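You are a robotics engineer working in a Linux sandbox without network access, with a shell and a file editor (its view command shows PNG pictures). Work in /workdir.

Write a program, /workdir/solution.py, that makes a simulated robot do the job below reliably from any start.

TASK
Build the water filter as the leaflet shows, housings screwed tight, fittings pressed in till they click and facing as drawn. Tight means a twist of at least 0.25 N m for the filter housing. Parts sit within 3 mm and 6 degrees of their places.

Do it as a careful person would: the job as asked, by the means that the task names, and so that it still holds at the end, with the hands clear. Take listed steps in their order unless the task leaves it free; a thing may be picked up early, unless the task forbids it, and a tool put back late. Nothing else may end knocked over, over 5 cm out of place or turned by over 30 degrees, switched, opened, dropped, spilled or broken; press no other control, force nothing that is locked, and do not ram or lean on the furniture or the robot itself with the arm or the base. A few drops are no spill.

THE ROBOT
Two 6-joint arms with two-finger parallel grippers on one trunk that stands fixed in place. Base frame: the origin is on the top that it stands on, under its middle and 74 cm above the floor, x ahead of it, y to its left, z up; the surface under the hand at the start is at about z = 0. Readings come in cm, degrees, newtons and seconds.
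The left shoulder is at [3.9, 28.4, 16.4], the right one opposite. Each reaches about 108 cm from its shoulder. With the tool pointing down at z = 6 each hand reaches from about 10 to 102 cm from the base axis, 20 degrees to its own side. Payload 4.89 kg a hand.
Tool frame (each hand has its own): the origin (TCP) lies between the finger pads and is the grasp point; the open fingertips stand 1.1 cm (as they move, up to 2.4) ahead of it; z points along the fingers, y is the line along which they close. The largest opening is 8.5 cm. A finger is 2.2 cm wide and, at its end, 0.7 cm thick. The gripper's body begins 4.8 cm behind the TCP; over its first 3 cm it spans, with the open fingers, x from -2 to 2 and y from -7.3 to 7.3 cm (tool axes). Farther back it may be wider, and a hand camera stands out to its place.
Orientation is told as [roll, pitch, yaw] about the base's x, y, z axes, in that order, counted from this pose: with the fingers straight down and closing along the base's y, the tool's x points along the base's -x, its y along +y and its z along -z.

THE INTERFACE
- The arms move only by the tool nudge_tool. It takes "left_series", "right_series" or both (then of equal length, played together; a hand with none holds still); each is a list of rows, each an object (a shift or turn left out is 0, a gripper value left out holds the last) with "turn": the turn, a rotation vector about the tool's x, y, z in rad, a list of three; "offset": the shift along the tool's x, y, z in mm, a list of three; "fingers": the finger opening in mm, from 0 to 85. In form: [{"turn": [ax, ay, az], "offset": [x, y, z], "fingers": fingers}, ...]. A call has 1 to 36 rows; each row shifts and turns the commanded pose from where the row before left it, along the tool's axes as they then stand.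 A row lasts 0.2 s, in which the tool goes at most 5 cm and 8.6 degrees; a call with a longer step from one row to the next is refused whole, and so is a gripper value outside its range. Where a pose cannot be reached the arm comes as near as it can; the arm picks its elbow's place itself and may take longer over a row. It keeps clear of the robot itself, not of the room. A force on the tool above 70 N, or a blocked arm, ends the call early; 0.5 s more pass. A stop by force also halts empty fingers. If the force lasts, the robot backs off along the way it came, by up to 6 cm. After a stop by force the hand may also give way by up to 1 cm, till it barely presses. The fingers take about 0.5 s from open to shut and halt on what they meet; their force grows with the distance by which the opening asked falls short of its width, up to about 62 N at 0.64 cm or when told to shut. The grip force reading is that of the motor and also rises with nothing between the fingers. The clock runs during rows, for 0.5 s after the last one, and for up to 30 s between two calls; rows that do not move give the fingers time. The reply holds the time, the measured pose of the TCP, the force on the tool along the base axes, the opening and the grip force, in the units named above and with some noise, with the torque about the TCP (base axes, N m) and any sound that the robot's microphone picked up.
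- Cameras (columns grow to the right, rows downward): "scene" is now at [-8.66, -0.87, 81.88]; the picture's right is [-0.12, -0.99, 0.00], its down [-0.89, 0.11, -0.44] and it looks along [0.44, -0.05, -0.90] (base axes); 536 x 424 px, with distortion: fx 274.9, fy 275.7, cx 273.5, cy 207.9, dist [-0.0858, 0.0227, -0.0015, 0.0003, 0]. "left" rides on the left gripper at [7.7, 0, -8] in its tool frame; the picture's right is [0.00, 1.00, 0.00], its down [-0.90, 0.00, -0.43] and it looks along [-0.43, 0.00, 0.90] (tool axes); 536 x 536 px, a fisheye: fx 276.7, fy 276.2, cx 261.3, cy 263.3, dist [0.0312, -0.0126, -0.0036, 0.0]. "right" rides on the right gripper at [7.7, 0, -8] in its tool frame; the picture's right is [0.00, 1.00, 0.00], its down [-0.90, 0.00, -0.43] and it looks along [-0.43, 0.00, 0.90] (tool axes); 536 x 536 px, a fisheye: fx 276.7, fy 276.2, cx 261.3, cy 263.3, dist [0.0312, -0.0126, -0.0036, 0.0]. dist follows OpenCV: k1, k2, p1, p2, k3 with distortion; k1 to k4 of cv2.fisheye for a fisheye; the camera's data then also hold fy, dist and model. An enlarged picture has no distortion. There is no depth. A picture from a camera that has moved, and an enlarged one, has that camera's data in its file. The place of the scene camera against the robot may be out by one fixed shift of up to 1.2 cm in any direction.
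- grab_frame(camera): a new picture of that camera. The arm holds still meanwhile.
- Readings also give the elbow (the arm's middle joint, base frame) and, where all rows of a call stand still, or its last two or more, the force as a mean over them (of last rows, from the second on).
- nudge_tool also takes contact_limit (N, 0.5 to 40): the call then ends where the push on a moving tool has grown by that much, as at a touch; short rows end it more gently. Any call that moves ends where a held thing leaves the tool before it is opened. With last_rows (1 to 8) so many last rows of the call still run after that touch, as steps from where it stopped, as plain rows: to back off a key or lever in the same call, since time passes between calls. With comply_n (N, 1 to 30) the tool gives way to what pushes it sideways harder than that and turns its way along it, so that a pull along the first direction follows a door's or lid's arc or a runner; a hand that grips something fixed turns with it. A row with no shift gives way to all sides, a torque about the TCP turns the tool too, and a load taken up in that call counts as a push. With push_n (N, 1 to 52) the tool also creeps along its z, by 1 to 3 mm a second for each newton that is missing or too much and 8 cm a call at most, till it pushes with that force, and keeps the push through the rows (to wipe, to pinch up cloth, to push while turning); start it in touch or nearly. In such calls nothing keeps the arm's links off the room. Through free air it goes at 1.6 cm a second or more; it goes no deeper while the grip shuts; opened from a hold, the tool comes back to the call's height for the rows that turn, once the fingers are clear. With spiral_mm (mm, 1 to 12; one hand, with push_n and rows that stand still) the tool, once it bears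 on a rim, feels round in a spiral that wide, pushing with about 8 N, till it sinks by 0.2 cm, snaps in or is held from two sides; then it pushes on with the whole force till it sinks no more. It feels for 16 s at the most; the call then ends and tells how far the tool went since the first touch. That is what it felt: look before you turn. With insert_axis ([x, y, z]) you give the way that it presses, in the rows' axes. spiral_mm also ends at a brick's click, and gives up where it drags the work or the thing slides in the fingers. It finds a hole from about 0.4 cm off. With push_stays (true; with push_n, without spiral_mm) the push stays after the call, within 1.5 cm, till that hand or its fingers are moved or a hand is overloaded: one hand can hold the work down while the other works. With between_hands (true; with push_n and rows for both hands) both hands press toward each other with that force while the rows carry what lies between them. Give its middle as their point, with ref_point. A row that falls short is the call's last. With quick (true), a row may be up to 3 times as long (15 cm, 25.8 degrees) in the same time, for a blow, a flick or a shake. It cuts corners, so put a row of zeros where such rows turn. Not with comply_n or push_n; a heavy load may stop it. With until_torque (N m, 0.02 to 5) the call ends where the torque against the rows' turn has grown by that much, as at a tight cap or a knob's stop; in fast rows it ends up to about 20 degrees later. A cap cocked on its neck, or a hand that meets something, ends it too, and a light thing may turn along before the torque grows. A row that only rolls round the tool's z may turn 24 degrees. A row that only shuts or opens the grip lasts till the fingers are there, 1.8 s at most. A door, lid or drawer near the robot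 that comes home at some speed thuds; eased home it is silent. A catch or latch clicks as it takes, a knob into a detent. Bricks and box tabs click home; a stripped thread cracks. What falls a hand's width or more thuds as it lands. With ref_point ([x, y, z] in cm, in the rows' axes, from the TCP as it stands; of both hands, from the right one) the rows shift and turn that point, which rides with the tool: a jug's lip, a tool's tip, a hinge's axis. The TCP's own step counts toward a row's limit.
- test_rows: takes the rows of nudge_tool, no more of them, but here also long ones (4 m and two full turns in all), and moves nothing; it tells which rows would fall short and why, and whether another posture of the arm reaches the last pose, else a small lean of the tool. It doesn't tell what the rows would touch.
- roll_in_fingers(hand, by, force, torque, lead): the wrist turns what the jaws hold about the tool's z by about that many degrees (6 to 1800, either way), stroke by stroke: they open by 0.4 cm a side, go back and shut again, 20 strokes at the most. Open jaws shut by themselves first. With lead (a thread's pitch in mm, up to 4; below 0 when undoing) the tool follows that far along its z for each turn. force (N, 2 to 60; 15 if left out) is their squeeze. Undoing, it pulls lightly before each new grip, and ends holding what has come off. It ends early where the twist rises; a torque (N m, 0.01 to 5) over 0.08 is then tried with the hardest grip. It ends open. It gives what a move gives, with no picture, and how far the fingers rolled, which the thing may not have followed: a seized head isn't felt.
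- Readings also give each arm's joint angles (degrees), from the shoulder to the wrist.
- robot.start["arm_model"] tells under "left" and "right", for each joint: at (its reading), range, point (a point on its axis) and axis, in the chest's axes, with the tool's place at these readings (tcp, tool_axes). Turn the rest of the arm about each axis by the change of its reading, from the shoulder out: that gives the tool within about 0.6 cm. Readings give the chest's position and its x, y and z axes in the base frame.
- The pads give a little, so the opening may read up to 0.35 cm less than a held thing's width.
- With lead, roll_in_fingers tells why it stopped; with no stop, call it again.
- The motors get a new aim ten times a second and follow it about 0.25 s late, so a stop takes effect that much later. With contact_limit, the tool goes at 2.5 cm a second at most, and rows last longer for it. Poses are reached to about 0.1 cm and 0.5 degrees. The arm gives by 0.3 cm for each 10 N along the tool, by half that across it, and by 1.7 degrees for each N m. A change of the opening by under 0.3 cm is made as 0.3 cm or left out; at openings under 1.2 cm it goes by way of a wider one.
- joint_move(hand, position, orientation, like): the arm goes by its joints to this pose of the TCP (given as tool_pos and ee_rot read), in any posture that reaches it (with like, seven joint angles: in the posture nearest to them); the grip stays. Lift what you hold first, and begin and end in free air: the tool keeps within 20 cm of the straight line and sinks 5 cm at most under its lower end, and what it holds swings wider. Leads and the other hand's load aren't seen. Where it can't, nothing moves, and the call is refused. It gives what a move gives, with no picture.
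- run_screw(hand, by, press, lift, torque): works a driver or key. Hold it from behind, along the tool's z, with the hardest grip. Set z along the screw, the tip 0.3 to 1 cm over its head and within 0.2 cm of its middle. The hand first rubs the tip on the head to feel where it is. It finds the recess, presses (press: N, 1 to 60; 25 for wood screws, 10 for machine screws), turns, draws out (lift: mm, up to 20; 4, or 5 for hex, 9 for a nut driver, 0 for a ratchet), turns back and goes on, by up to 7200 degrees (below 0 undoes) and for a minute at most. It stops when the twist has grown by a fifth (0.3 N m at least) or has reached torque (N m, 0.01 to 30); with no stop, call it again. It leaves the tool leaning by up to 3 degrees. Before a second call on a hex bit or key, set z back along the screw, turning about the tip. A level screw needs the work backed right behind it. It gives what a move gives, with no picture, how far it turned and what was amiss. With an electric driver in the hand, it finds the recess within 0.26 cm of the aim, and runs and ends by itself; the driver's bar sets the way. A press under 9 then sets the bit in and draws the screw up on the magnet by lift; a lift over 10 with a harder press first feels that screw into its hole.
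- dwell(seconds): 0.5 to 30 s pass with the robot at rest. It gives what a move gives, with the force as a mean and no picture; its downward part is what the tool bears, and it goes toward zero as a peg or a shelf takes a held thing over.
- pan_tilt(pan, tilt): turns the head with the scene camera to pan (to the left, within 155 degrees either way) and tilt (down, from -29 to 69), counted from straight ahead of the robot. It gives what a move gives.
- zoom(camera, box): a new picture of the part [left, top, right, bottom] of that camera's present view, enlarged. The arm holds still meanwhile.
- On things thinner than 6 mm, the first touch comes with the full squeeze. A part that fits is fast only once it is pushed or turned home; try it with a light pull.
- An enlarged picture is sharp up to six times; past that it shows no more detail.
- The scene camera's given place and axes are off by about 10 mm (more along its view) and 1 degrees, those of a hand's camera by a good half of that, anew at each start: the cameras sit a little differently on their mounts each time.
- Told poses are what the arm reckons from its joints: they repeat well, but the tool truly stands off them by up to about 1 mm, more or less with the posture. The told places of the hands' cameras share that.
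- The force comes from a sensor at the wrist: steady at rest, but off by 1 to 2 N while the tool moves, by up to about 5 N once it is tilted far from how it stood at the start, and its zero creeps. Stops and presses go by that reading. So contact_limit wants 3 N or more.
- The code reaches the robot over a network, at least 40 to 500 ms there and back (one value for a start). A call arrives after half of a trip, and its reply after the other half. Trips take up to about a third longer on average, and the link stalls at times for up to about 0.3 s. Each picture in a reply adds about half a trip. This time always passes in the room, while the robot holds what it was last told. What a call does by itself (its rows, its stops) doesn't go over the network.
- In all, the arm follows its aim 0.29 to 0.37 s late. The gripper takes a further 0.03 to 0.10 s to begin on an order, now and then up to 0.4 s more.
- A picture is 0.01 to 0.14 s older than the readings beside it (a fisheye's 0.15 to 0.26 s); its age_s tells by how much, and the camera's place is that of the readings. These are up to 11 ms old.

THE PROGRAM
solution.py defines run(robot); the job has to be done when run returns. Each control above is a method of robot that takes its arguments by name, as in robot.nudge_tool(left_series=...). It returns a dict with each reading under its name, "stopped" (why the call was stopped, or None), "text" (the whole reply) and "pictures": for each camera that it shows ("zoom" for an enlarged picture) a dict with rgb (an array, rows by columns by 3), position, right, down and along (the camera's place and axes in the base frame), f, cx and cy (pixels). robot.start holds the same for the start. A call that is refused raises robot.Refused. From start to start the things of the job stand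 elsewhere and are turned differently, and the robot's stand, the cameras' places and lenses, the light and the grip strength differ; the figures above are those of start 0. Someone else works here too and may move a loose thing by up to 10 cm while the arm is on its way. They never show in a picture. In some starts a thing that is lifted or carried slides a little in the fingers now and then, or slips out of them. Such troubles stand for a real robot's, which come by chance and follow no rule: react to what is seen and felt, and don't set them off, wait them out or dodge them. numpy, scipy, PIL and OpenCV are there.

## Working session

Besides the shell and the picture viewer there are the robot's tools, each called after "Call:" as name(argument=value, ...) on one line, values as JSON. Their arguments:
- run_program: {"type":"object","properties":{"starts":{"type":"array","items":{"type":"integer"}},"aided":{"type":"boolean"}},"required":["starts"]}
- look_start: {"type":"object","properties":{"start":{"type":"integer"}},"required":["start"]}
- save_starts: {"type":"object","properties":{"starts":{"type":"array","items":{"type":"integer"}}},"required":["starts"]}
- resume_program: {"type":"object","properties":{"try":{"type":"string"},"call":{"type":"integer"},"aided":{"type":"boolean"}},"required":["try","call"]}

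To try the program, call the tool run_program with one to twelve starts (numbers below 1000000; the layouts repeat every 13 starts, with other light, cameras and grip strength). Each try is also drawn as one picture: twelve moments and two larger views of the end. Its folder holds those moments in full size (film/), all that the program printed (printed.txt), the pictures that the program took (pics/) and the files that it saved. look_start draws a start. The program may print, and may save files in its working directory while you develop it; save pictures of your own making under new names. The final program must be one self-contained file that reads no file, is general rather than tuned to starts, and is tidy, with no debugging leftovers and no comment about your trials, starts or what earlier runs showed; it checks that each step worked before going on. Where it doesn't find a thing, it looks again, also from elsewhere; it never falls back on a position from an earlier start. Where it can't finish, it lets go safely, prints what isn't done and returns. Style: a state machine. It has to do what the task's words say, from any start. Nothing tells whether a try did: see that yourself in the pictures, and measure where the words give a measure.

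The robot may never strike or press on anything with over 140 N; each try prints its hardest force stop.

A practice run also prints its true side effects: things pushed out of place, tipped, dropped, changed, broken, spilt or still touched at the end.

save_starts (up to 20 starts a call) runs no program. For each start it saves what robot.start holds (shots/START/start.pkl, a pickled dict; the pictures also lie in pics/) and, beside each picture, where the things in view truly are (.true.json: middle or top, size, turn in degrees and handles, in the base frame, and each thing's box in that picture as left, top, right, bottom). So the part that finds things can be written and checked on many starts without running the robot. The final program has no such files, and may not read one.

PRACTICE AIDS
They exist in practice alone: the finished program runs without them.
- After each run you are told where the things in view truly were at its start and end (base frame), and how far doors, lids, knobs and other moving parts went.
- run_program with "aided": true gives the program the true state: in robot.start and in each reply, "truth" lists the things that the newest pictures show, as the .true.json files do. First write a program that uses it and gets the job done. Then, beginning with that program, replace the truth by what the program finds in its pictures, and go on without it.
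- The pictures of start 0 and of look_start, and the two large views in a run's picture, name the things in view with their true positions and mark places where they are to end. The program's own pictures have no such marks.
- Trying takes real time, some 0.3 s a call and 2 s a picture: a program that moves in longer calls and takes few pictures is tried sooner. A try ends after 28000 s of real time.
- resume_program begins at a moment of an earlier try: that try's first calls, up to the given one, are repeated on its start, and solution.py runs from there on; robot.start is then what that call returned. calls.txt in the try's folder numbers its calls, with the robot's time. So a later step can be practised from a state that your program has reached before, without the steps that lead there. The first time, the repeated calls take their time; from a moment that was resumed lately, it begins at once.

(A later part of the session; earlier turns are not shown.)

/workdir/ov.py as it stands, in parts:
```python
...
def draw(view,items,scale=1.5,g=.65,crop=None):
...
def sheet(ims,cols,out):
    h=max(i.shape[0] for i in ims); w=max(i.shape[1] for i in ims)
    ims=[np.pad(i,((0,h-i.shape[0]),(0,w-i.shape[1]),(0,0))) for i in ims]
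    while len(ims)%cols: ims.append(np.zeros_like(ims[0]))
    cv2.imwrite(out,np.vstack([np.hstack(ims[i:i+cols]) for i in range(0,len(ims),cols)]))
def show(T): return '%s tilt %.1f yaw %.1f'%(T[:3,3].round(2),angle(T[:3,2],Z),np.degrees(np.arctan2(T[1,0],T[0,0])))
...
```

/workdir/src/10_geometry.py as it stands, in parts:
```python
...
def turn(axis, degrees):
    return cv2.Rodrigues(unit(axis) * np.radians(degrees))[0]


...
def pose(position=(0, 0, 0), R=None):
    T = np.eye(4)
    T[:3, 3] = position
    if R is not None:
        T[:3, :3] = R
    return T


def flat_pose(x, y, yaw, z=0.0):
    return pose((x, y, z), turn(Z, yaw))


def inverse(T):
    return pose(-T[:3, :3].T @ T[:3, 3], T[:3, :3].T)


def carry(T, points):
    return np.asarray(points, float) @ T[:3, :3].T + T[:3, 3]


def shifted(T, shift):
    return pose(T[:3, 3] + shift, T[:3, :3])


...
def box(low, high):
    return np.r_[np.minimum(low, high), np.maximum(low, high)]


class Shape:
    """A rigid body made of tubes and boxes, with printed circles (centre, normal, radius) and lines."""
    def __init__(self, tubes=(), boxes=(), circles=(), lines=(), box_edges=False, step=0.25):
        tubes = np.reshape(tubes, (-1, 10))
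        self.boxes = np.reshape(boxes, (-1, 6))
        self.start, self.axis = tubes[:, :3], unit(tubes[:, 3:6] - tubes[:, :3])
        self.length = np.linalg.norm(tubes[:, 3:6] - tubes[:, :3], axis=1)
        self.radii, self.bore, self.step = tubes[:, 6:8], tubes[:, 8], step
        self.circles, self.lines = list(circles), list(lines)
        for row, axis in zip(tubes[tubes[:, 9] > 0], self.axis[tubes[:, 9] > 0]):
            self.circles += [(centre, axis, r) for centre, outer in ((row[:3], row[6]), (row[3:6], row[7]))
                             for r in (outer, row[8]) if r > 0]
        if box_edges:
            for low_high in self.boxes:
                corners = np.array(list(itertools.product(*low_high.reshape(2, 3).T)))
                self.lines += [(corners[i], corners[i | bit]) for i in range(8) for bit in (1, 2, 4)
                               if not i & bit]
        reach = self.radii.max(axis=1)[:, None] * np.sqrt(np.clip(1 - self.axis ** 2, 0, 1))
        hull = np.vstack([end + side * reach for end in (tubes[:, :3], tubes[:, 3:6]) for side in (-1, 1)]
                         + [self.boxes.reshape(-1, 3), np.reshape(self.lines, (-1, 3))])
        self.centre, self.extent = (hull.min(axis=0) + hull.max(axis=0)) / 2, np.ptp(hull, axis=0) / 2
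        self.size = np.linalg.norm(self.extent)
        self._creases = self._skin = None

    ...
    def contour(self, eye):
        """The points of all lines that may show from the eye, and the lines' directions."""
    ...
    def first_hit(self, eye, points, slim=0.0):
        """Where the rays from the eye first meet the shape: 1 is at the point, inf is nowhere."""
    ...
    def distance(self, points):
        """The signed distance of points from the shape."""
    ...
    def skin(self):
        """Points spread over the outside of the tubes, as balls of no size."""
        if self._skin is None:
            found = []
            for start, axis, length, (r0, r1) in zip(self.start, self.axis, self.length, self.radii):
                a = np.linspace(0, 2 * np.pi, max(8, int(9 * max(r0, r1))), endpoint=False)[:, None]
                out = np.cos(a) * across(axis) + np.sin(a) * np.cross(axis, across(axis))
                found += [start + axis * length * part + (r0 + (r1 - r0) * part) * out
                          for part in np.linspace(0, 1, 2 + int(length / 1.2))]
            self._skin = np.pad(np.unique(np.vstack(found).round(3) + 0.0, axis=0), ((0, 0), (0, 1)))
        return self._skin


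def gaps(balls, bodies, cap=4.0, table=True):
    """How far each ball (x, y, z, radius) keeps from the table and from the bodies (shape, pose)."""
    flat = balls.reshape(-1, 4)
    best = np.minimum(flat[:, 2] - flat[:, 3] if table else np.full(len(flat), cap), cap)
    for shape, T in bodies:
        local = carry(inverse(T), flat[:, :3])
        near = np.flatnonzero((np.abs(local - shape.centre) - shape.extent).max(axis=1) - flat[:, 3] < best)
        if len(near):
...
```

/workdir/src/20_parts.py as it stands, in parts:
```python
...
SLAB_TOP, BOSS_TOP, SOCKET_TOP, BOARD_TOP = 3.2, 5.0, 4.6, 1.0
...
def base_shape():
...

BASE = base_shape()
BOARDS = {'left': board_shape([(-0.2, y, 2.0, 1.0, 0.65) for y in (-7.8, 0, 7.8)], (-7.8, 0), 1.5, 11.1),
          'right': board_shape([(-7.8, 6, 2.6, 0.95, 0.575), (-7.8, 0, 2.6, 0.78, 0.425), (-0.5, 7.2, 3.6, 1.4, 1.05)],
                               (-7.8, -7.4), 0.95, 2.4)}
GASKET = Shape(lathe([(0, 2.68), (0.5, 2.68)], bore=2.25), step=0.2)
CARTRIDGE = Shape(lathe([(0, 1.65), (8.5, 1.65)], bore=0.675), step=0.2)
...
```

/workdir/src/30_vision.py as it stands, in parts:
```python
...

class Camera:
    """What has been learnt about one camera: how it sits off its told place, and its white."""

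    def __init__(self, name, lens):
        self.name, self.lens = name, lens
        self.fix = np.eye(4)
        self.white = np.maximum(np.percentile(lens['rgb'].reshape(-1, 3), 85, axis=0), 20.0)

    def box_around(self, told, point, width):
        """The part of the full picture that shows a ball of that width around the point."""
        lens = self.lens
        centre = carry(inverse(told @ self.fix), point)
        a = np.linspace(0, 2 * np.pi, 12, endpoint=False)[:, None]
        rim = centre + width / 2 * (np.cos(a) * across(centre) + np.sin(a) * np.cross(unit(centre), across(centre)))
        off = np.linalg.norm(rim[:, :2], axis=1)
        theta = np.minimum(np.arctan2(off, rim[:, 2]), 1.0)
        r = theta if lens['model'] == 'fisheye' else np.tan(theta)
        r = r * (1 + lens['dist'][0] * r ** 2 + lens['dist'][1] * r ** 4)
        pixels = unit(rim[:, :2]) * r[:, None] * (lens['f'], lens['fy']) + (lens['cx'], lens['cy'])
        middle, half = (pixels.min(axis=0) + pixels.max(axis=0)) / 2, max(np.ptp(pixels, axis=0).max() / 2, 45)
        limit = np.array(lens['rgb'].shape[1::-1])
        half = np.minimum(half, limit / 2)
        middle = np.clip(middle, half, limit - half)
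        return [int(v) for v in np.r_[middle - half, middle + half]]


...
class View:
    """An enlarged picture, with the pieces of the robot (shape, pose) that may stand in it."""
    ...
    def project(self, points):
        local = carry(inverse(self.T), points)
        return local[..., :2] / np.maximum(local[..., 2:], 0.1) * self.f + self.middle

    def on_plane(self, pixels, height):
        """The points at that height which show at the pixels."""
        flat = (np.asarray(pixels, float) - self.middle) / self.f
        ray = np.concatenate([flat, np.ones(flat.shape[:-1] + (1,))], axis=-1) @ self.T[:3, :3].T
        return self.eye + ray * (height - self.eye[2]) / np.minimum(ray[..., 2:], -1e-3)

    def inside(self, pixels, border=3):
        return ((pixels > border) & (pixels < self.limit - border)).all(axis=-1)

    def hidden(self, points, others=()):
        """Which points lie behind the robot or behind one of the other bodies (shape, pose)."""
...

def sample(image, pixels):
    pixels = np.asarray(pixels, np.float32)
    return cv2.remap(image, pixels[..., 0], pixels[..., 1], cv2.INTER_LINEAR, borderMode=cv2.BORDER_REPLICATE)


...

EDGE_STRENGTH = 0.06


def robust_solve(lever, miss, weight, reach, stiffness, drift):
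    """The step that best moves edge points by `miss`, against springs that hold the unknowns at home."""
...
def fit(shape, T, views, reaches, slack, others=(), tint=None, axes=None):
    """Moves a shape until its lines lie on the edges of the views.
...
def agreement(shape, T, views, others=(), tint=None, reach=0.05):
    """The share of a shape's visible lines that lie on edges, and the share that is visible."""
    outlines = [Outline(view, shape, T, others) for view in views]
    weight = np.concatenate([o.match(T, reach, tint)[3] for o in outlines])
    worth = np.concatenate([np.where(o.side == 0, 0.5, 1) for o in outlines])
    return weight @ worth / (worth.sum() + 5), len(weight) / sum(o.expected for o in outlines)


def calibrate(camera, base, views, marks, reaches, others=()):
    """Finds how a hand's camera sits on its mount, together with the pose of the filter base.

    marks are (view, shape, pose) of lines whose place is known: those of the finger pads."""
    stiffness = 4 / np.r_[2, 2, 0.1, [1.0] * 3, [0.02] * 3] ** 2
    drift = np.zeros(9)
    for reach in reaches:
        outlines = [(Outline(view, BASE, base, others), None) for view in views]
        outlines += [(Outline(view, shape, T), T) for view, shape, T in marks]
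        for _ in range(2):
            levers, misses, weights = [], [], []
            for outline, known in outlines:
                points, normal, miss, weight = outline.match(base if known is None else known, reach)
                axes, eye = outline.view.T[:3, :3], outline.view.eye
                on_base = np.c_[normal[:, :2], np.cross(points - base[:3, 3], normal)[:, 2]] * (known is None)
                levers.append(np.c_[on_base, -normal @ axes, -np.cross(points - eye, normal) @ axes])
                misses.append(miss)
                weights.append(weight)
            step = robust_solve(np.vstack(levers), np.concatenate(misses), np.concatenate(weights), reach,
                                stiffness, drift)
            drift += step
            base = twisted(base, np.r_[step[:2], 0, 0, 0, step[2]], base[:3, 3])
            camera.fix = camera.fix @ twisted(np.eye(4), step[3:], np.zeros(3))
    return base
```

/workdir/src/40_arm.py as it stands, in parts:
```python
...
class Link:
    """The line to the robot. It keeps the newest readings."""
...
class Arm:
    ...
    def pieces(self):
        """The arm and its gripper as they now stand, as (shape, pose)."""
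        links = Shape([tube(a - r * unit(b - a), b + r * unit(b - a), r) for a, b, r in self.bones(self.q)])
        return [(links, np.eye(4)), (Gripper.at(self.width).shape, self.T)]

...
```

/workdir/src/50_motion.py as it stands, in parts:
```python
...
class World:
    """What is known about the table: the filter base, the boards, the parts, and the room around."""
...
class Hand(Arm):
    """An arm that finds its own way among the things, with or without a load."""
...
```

```bash
cd /workdir && python3 - <<'EOF'
p='/workdir/src/30_vision.py'; s=open(p).read()
s=s.replace('''

def sample(image, pixels):''','''
    def edge_planes(self, blur):
        """For each of eight directions, how near each pixel is to a clear edge that runs that way."""
        key = round(blur, 1)
        if key not in self.cache:
            gx, gy = (cv2.Sobel(self.tones, cv2.CV_32F, k, 1 - k) / 4 for k in (1, 0))
            xx, yy, xy = (np.sum(a * b, axis=2) for a, b in ((gx, gx), (gy, gy), (gx, gy)))
            way, strength = 0.5 * np.arctan2(2 * xy, xx - yy), np.sqrt(np.hypot(xx - yy, 2 * xy))
            grid, step = self.pixels(), np.dstack([np.cos(way), np.sin(way)])
            ridge = (strength >= sample(strength, grid + step)) & (strength >= sample(strength, grid - step))
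            clear = ridge * strength ** 2 / (strength ** 2 + (1.5 * EDGE_STRENGTH) ** 2)
            planes = []
            for k in range(8):
                plane = (clear * np.exp(-(np.sin(way - k * np.pi / 8) / 0.4) ** 4)).astype(np.float32)
                for axis in (0, 1):
                    plane = np.max([np.roll(plane, d, axis) * np.float32(np.exp(-0.5 * (d / key) ** 2))
                                    for d in range(-int(2 * key), int(2 * key) + 1)], axis=0)
                planes.append(self.masked(plane))
            self.cache[key] = np.array(planes)
        return self.cache[key]

    def paint_plane(self, paint):
        """How well each pixel fits a paint."""
        if paint not in self.cache:
            red, green, blue = np.moveaxis(self.tones - np.log(self.camera.white + 16), 2, 0)
            fits = np.clip(PAINTS[paint](red - green, blue - green, green), 0, 1)
            self.cache[paint] = self.masked(fits.astype(np.float32))
        return self.cache[paint]

    def pixels(self):
        return np.dstack(np.meshgrid(*(np.arange(n + 1, dtype=np.float32) for n in self.limit)))

    def masked(self, plane):
        """The plane with a frame round it; the frame and whatever the robot covers tell nothing."""
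        if 'robot' not in self.cache:
            coarse = self.pixels()[4::8, 4::8]
            covered = self.hidden(self.on_plane(coarse, 0).reshape(-1, 2 + 1)).reshape(coarse.shape[:2])
            self.cache['robot'] = cv2.resize(np.uint8(covered), plane.shape[::-1]) > 0
        return np.pad(np.where(self.cache['robot'], np.float32(UNKNOWN), plane), 1, constant_values=UNKNOWN)

    def indices(self, places, offsets):
        """Where each offset from each place shows, as indices into a framed plane."""
        places = carry(inverse(self.T), places).astype(np.float32)[:, None]
        offsets = (offsets @ self.T[:3, :3]).astype(np.float32)
        scale = np.float32(self.f) / np.maximum(places[..., 2] + offsets[:, 2], np.float32(1))
        column, row = (np.clip((places[..., k] + offsets[:, k]) * scale + np.float32(self.middle[k] + 1.5),
                               0, int(self.limit[k]) + 2).astype(np.int32) for k in (0, 1))
        return row * int(self.limit[0] + 3) + column


def sample(image, pixels):''').replace('2 + 1','3')
s=s.replace('''EDGE_STRENGTH = 0.06


''','')
s=s.replace('''class Camera:''','''EDGE_STRENGTH, UNKNOWN = 0.06, 0.3
PAINTS = {  # from the logarithms of red / green, blue / green and green, against the camera's white
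    'red': lambda r, b, g: (r - 0.35) / 0.2,
    'blue': lambda r, b, g: (b - r - 0.35) / 0.25,
    'green': lambda r, b, g: np.minimum(-r - 0.15, -b + 0.05) / 0.15,
    'black': lambda r, b, g: np.minimum((-g - 0.6) / 0.3, (0.45 - np.abs(b - r)) / 0.15),
    'white': lambda r, b, g: np.minimum((g + 1.0) / 0.4, (0.4 - np.abs(b - r)) / 0.2),
    'plain': lambda r, b, g: (0.4 - np.abs(b - r)) / 0.2,
    'clear': lambda r, b, g: np.minimum((b - r + 0.15) / 0.2, (0.7 - b + r) / 0.2),
    'wood': lambda r, b, g: (r - b - 0.2) / 0.15,
    'any': lambda r, b, g: np.ones_like(g),
}


class Camera:''')
s=s.replace('''def calibrate(''','''def painted(shape, T, views, paint, others=()):
    """The share of a shape's visible bulk that has the paint."""
    points, found = carry(T, shape.core()), []
    for view in views:
        seen = points[view.inside(view.project(points)) & ~view.hidden(points, others)]
        found.append(view.paint_plane(paint).ravel()[view.indices(seen, np.zeros((1, 3)))].ravel())
    found = np.concatenate(found)
    return (found.sum() + UNKNOWN) / (len(found) + 1)


def search(shape, paint, attitudes, places, views, tolerance, count):
    """The poses, among all attitudes at all places, at which the views look most like the shape."""
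    edges, paints = np.zeros((2, len(attitudes), len(places)), np.float32)
    side = 0.4 * np.linalg.norm(views[0].eye - places.mean(axis=0))
    block = np.unique((places[:, :2] - places[:, :2].min(axis=0)) // side, axis=0, return_inverse=True)[1].ravel()
    for view in views:
        planes = view.edge_planes(max(tolerance * view.f / np.linalg.norm(view.eye - places.mean(axis=0)), 1.5))
        for chosen in (np.flatnonzero(block == k) for k in range(block.max() + 1)):
            middle = places[chosen].mean(axis=0)
            for k, A in enumerate(attitudes):
                eye = carry(inverse(A), view.eye - middle)
                points, along = shape.contour(eye)
                some = np.unique(np.linspace(0, len(points) - 1, 110).astype(int))
                some = some[shape.first_hit(eye, points[some], 0.025) > 1]
                points, along = carry(A, points[some]), along[some] @ A[:3, :3].T
                run = view.project(middle + points + 0.1 * along) - view.project(middle + points)
                way = np.round(np.arctan2(run[:, 0], -run[:, 1]) * 8 / np.pi).astype(np.int32) % 8
                edges[k, chosen] += planes.ravel()[view.indices(places[chosen], points) + way * planes[0].size].mean(axis=1)
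                if paint != 'any':
                    paints[k, chosen] += view.paint_plane(paint).ravel()[
                        view.indices(places[chosen], carry(A, shape.core()))].mean(axis=1)
    scores, found = (edges * (0.3 * len(views) + paints)).ravel(), []
    for index in np.argsort(-scores)[:400 * count]:
        k, place = divmod(index, len(places))
        T = shifted(attitudes[k], places[place])
        probe = carry(T, shape.centre + np.vstack([np.diag(shape.extent), -np.diag(shape.extent)]))
        if all(np.abs(probe - old).max() > 4 * tolerance for old, _ in found):
            found.append((probe, T))
            if len(found) == count:
                break
    return [T for _, T in found]


def grid(low, high, step, height=0.0):
    x, y = np.meshgrid(*(np.arange(a, b + 1e-6, step) for a, b in zip(low, high)))
    return np.c_[x.ravel(), y.ravel(), np.full(x.size, height)]


def calibrate(''')
open(p,'w').write(s)
p='/workdir/src/10_geometry.py'; s=open(p).read()
s=s.replace("self._creases = self._skin = None","self._creases = self._skin = self._core = None")
s=s.replace('''        return self._skin
''','''        return self._skin

    def core(self):
        """Two dozen points spread through the bulk of the shape."""
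        if self._core is None:
            points = self.centre + self.extent * np.random.default_rng(0).uniform(-1, 1, (3000, 3))
            depth = -self.distance(points)
            self._core = points[depth > 0.4 * depth.max()][:24]
        return self._core
''')
open(p,'w').write(s)
p='/workdir/src/20_parts.py'; s=open(p).read()
s=s.replace('''BASE = base_shape()
''','''BASE = base_shape()
SLAB = Shape(boxes=BASE.boxes, box_edges=True, circles=BASE.circles, step=0.5)
BOARD = Shape(boxes=[box((-12, -12, 0), (12, 12, BOARD_TOP))], box_edges=True, step=0.5)
LEAFLET = Shape(boxes=[box((0, -21.25, 0), (0.3, 21.25, 30.1))], box_edges=True, step=0.6)
''')
open(p,'w').write(s)
EOF
cat > pv.py <<'EOF'
# offline: survey data -> views
from ov import *
import types
STARTS=[13,14,15,16,17,18,19,20,21,22,23,24,25,27]
def load(start):
    D=pickle.load(open(glob.glob('runs/02[23]_start%d/log.pkl'%start)[-1],'rb')); st=D['start']
    w=World(); link=Link(types.SimpleNamespace(start=st)); H={h:Hand(link,h,w) for h in('left','right')}; H['left'].other=H['right']; H['right'].other=H['left']
    cams={h:a.camera for h,a in H.items()}; cams['scene']=Camera('scene',st['pictures']['scene']); V={}
    for e in D['log']:
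        link.readings=e['readings']; v=View(cams[e['cam']],e['pic'],H['left'].pieces()+H['right'].pieces()); V.setdefault((e['cam'],e['tag']),[]).append(v)
        if e['cam']!='scene': v.tool=H[e['cam']].T; v.w=H[e['cam']].width
    return st,cams,V,w,H
EOF
cat > t3.py <<'EOF'
from pv import *
ims=[]
for s in STARTS[int(sys.argv[1]):int(sys.argv[2])]:
    st,cams,V,w,H=load(s); vs=V['scene','scene']; t=time.time(); b=[t for t in st['truth'] if 'base' in t['name']][0]
    C=search(BASE,'any',[flat_pose(0,0,y) for y in range(0,360,4)],grid((15,-22),(48,22),.7),vs[:1],.5,6)
    C=[fit(BASE,T,vs[:1],[.5,.3,.15],(1,1,.01,.01,.01,5)) for T in C]; sc=[agreement(BASE,T,vs[:1],reach=.12)[0] for T in C]; B=C[np.argmax(sc)]
    print(s,'base',show(B),b['centre'],b['yaw'],np.sort(sc)[::-1].round(2),'%.1f'%(time.time()-t)); t=time.time(); items=[(BASE,B)]
    for v,sg in ((vs[1],1),(vs[2],-1)):
        C=search(BOARD,'wood',[flat_pose(0,0,y) for y in range(-44,46,4)],grid((22,14),(52,48),.8)*(1,sg,1),[v],.6,4)
        C=[fit(BOARD,T,[v],[.6,.3,.15],(1,1,.01,.01,.01,5)) for T in C]; sc=[agreement(BOARD,T,[v],reach=.15)[0]*painted(BOARD,T,[v],'wood') for T in C]; T=C[np.argmax(sc)]; items.append((BOARD,T))
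        print('  board',show(T),np.sort(sc)[::-1].round(2),'%.1f'%(time.time()-t)); t=time.time()
    v=vs[3]; C=search(LEAFLET,'any',[flat_pose(0,0,y)@pose(R=turn(Y,30)) for y in range(-30,31,3)],grid((44,-35),(72,35),.9),[v],.7,6)
    C=[fit(LEAFLET,T,[v],[.8,.4,.2],(2,2,.3,.5,3,5)) for T in C]; sc=[agreement(LEAFLET,T,[v],reach=.2)[0] for T in C]; T=C[np.argmax(sc)]; items.append((LEAFLET,T))
    print('  leaflet',show(T),np.sort(sc)[::-1].round(2),'%.1f'%(time.time()-t)); ims.append(draw(v,items,scale=.7))
sheet(ims,4,'v/a.png')
EOF
python3 t3.py 0 14
```

```text
13 base [28.98 -4.52  0.  ] tilt 0.0 yaw 160.1 [28.4, -3.1, 2.5] 160.0 [0.78 0.75 0.56 0.54 0.52 0.51] 1.0
  board [37.36 27.1   0.  ] tilt 0.0 yaw 0.3 [0.63 0.45 0.4  0.37] 0.3
  board [ 37.87 -37.88   0.  ] tilt 0.0 yaw 0.4 [0.46 0.38 0.34 0.32] 0.3
  leaflet [54.4  -8.05  0.96] tilt 31.4 yaw 8.1 [0.95 0.95 0.73 0.71 0.68 0.62] 0.3
14 base [31.18 -2.1  -0.  ] tilt 0.0 yaw -142.9 [31.8, -1.1, 2.5] -142.0 [0.76 0.67 0.53 0.53 0.52 0.51] 0.9
  board [36.8  27.37 -0.  ] tilt 0.0 yaw -0.5 [0.64 0.5  0.48 0.42] 0.3
  board [ 32.07 -35.61   0.  ] tilt 0.0 yaw 6.1 [0.48 0.44 0.38 0.35] 0.3
  leaflet [ 55.95 -11.98   0.19] tilt 31.1 yaw 0.0 [0.94 0.94 0.82 0.82 0.81 0.72] 0.3
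15 base [28.8  -2.18  0.  ] tilt 0.0 yaw -35.8 [28.1, -1.3, 2.5] -36.0 [0.76 0.67 0.55 0.55 0.52 0.52] 0.9
  board [38.98 26.96  0.  ] tilt 0.0 yaw -0.9 [0.71 0.55 0.5  0.49] 0.3
  board [ 37.84 -36.41   0.  ] tilt 0.0 yaw 0.1 [0.63 0.56 0.43 0.39] 0.3
  leaflet [56.39 -3.87  0.62] tilt 30.8 yaw -5.3 [0.92 0.81 0.72 0.7  0.65 0.57] 0.3
16 base [26.01 -2.66  0.  ] tilt 0.0 yaw -146.7 [25.4, -2.2, 2.5] -146.0 [0.76 0.71 0.62 0.59 0.58 0.53] 0.9
  board [37.96 26.33  0.  ] tilt 0.0 yaw 2.0 [0.74 0.55 0.53 0.45] 0.3
  board [ 38.32 -34.57   0.  ] tilt 0.0 yaw -3.6 [0.49 0.44 0.42 0.38] 0.3
  leaflet [ 55.21 -12.21   0.49] tilt 30.9 yaw 4.4 [0.95 0.95 0.87 0.82 0.7  0.64] 0.3
17 base [26.64 -8.07 -0.  ] tilt 0.0 yaw -11.4 [25.6, -7.5, 2.5] -11.0 [0.73 0.68 0.58 0.56 0.55 0.54] 1.0
  board [38.06 27.45 -0.  ] tilt 0.0 yaw 0.1 [0.65 0.54 0.46 0.45] 0.3
  board [ 38.16 -36.02  -0.  ] tilt 0.0 yaw -0.2 [0.59 0.48 0.42 0.39] 0.3
  leaflet [57.13  6.05 -0.37] tilt 30.7 yaw 3.5 [0.95 0.95 0.95 0.76 0.63 0.63] 0.3
18 base [31.13 -4.66 -0.  ] tilt 0.0 yaw -159.0 [32.2, -5.8, 2.5] -160.0 [0.74 0.7  0.55 0.54 0.5  0.5 ] 1.0
  board [35.84 28.74  0.  ] tilt 0.0 yaw 7.1 [0.6  0.51 0.5  0.48] 0.3
  board [ 37.08 -34.01  -0.  ] tilt 0.0 yaw -2.0 [0.54 0.43 0.38 0.35] 0.3
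  leaflet [53.87  4.43 -0.02] tilt 31.1 yaw 7.1 [0.94 0.94 0.82 0.74 0.71 0.69] 0.3
19 base [26.73 -6.86  0.  ] tilt 0.0 yaw 160.5 [25.2, -6.2, 2.5] 161.0 [0.72 0.7  0.57 0.56 0.55 0.5 ] 0.9
  board [34.88 29.19  0.  ] tilt 0.0 yaw 0.8 [0.5  0.42 0.42 0.38] 0.3
  board [ 33.32 -36.55  -0.  ] tilt 0.0 yaw -0.0 [0.47 0.45 0.44 0.38] 0.3
  leaflet [53.26  2.79  0.19] tilt 30.1 yaw 5.6 [0.86 0.77 0.68 0.65 0.65 0.56] 0.3
20 base [27.49 -0.96  0.  ] tilt 0.0 yaw -179.6 [25.7, -0.1, 2.5] -179.0 [0.7  0.69 0.54 0.53 0.52 0.5 ] 0.9
  board [39.17 27.31 -0.  ] tilt 0.0 yaw -0.8 [0.66 0.49 0.47 0.42] 0.3
  board [ 38.63 -36.38  -0.  ] tilt 0.0 yaw 1.1 [0.39 0.38 0.33 0.27] 0.3
  leaflet [57.98  3.45  0.35] tilt 30.8 yaw 2.9 [0.93 0.93 0.93 0.7  0.64 0.62] 0.3
21 base [31.89  5.08 -0.  ] tilt 0.0 yaw 19.0 [31.3, 5.3, 2.5] 19.0 [0.72 0.71 0.57 0.57 0.56 0.55] 0.9
  board [38.72 37.79 -0.  ] tilt 0.0 yaw 2.7 [0.77 0.63 0.55 0.49] 0.3
  board [ 36.95 -25.23  -0.  ] tilt 0.0 yaw 3.2 [0.67 0.61 0.55 0.37] 0.3
  leaflet [56.5   2.25 -0.05] tilt 31.1 yaw -5.4 [0.95 0.83 0.71 0.7  0.64 0.6 ] 0.3
22 base [25.   -1.22  0.  ] tilt 0.0 yaw 140.6 [26.2, -2.7, 2.5] -39.0 [0.66 0.66 0.54 0.54 0.54 0.51] 1.0
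  board [35.82 30.28  0.  ] tilt 0.0 yaw 0.2 [0.7  0.5  0.48 0.48] 0.3
  board [ 36.02 -34.54   0.  ] tilt 0.0 yaw 0.3 [0.57 0.42 0.42 0.39] 0.3
  leaflet [53.76 -0.22  1.15] tilt 31.9 yaw 5.7 [0.95 0.84 0.79 0.68 0.64 0.62] 0.3
23 base [31.56 -1.27 -0.  ] tilt 0.0 yaw -18.9 [32.0, -1.6, 2.5] -20.0 [0.77 0.71 0.63 0.58 0.55 0.54] 1.0
  board [36.48 25.63 -0.  ] tilt 0.0 yaw 0.2 [0.71 0.6  0.48 0.46] 0.3
  board [ 40.01 -38.49  -0.  ] tilt 0.0 yaw 1.8 [0.64 0.64 0.48 0.42] 0.3
  leaflet [56.51 -5.84 -0.08] tilt 31.0 yaw -1.8 [0.96 0.96 0.84 0.7  0.7  0.69] 0.3
24 base [23.68 -1.61  0.  ] tilt 0.0 yaw 22.4 [23.9, -3.1, 2.5] 22.0 [0.69 0.64 0.54 0.53 0.53 0.52] 1.0
  board [32.32 35.44  0.  ] tilt 0.0 yaw -0.1 [0.52 0.52 0.45 0.37] 0.3
  board [ 31.8  -29.32   0.  ] tilt 0.0 yaw -0.0 [0.55 0.5  0.38 0.34] 0.3
  leaflet [50.3   8.01 -0.02] tilt 29.9 yaw -1.7 [0.86 0.81 0.74 0.71 0.67 0.66] 0.3
25 base [28.09  7.66 -0.  ] tilt 0.0 yaw -31.1 [29.3, 5.9, 2.5] -32.0 [0.69 0.64 0.54 0.51 0.51 0.5 ] 1.0
  board [35.29 40.33 -0.  ] tilt 0.0 yaw 1.7 [0.51 0.49 0.44 0.41] 0.3
  board [ 36.2  -25.24  -0.  ] tilt 0.0 yaw 0.5 [0.53 0.52 0.45 0.39] 0.3
  leaflet [55.29 12.86 -0.26] tilt 31.4 yaw -0.3 [0.95 0.95 0.81 0.73 0.73 0.66] 0.3
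27 base [31.87  0.81 -0.  ] tilt 0.0 yaw 36.4 [31.8, -1.1, 2.5] -142.0 [0.7  0.68 0.59 0.57 0.57 0.57] 0.8
  board [37.07 29.94 -0.  ] tilt 0.0 yaw -0.0 [0.62 0.6  0.49 0.49] 0.3
  board [ 35.79 -31.71  -0.  ] tilt 0.0 yaw 6.0 [0.49 0.48 0.41 0.41] 0.3
  leaflet [57.08 -9.08 -0.64] tilt 27.0 yaw 0.4 [0.85 0.85 0.81 0.65 0.64 0.54] 0.3
```

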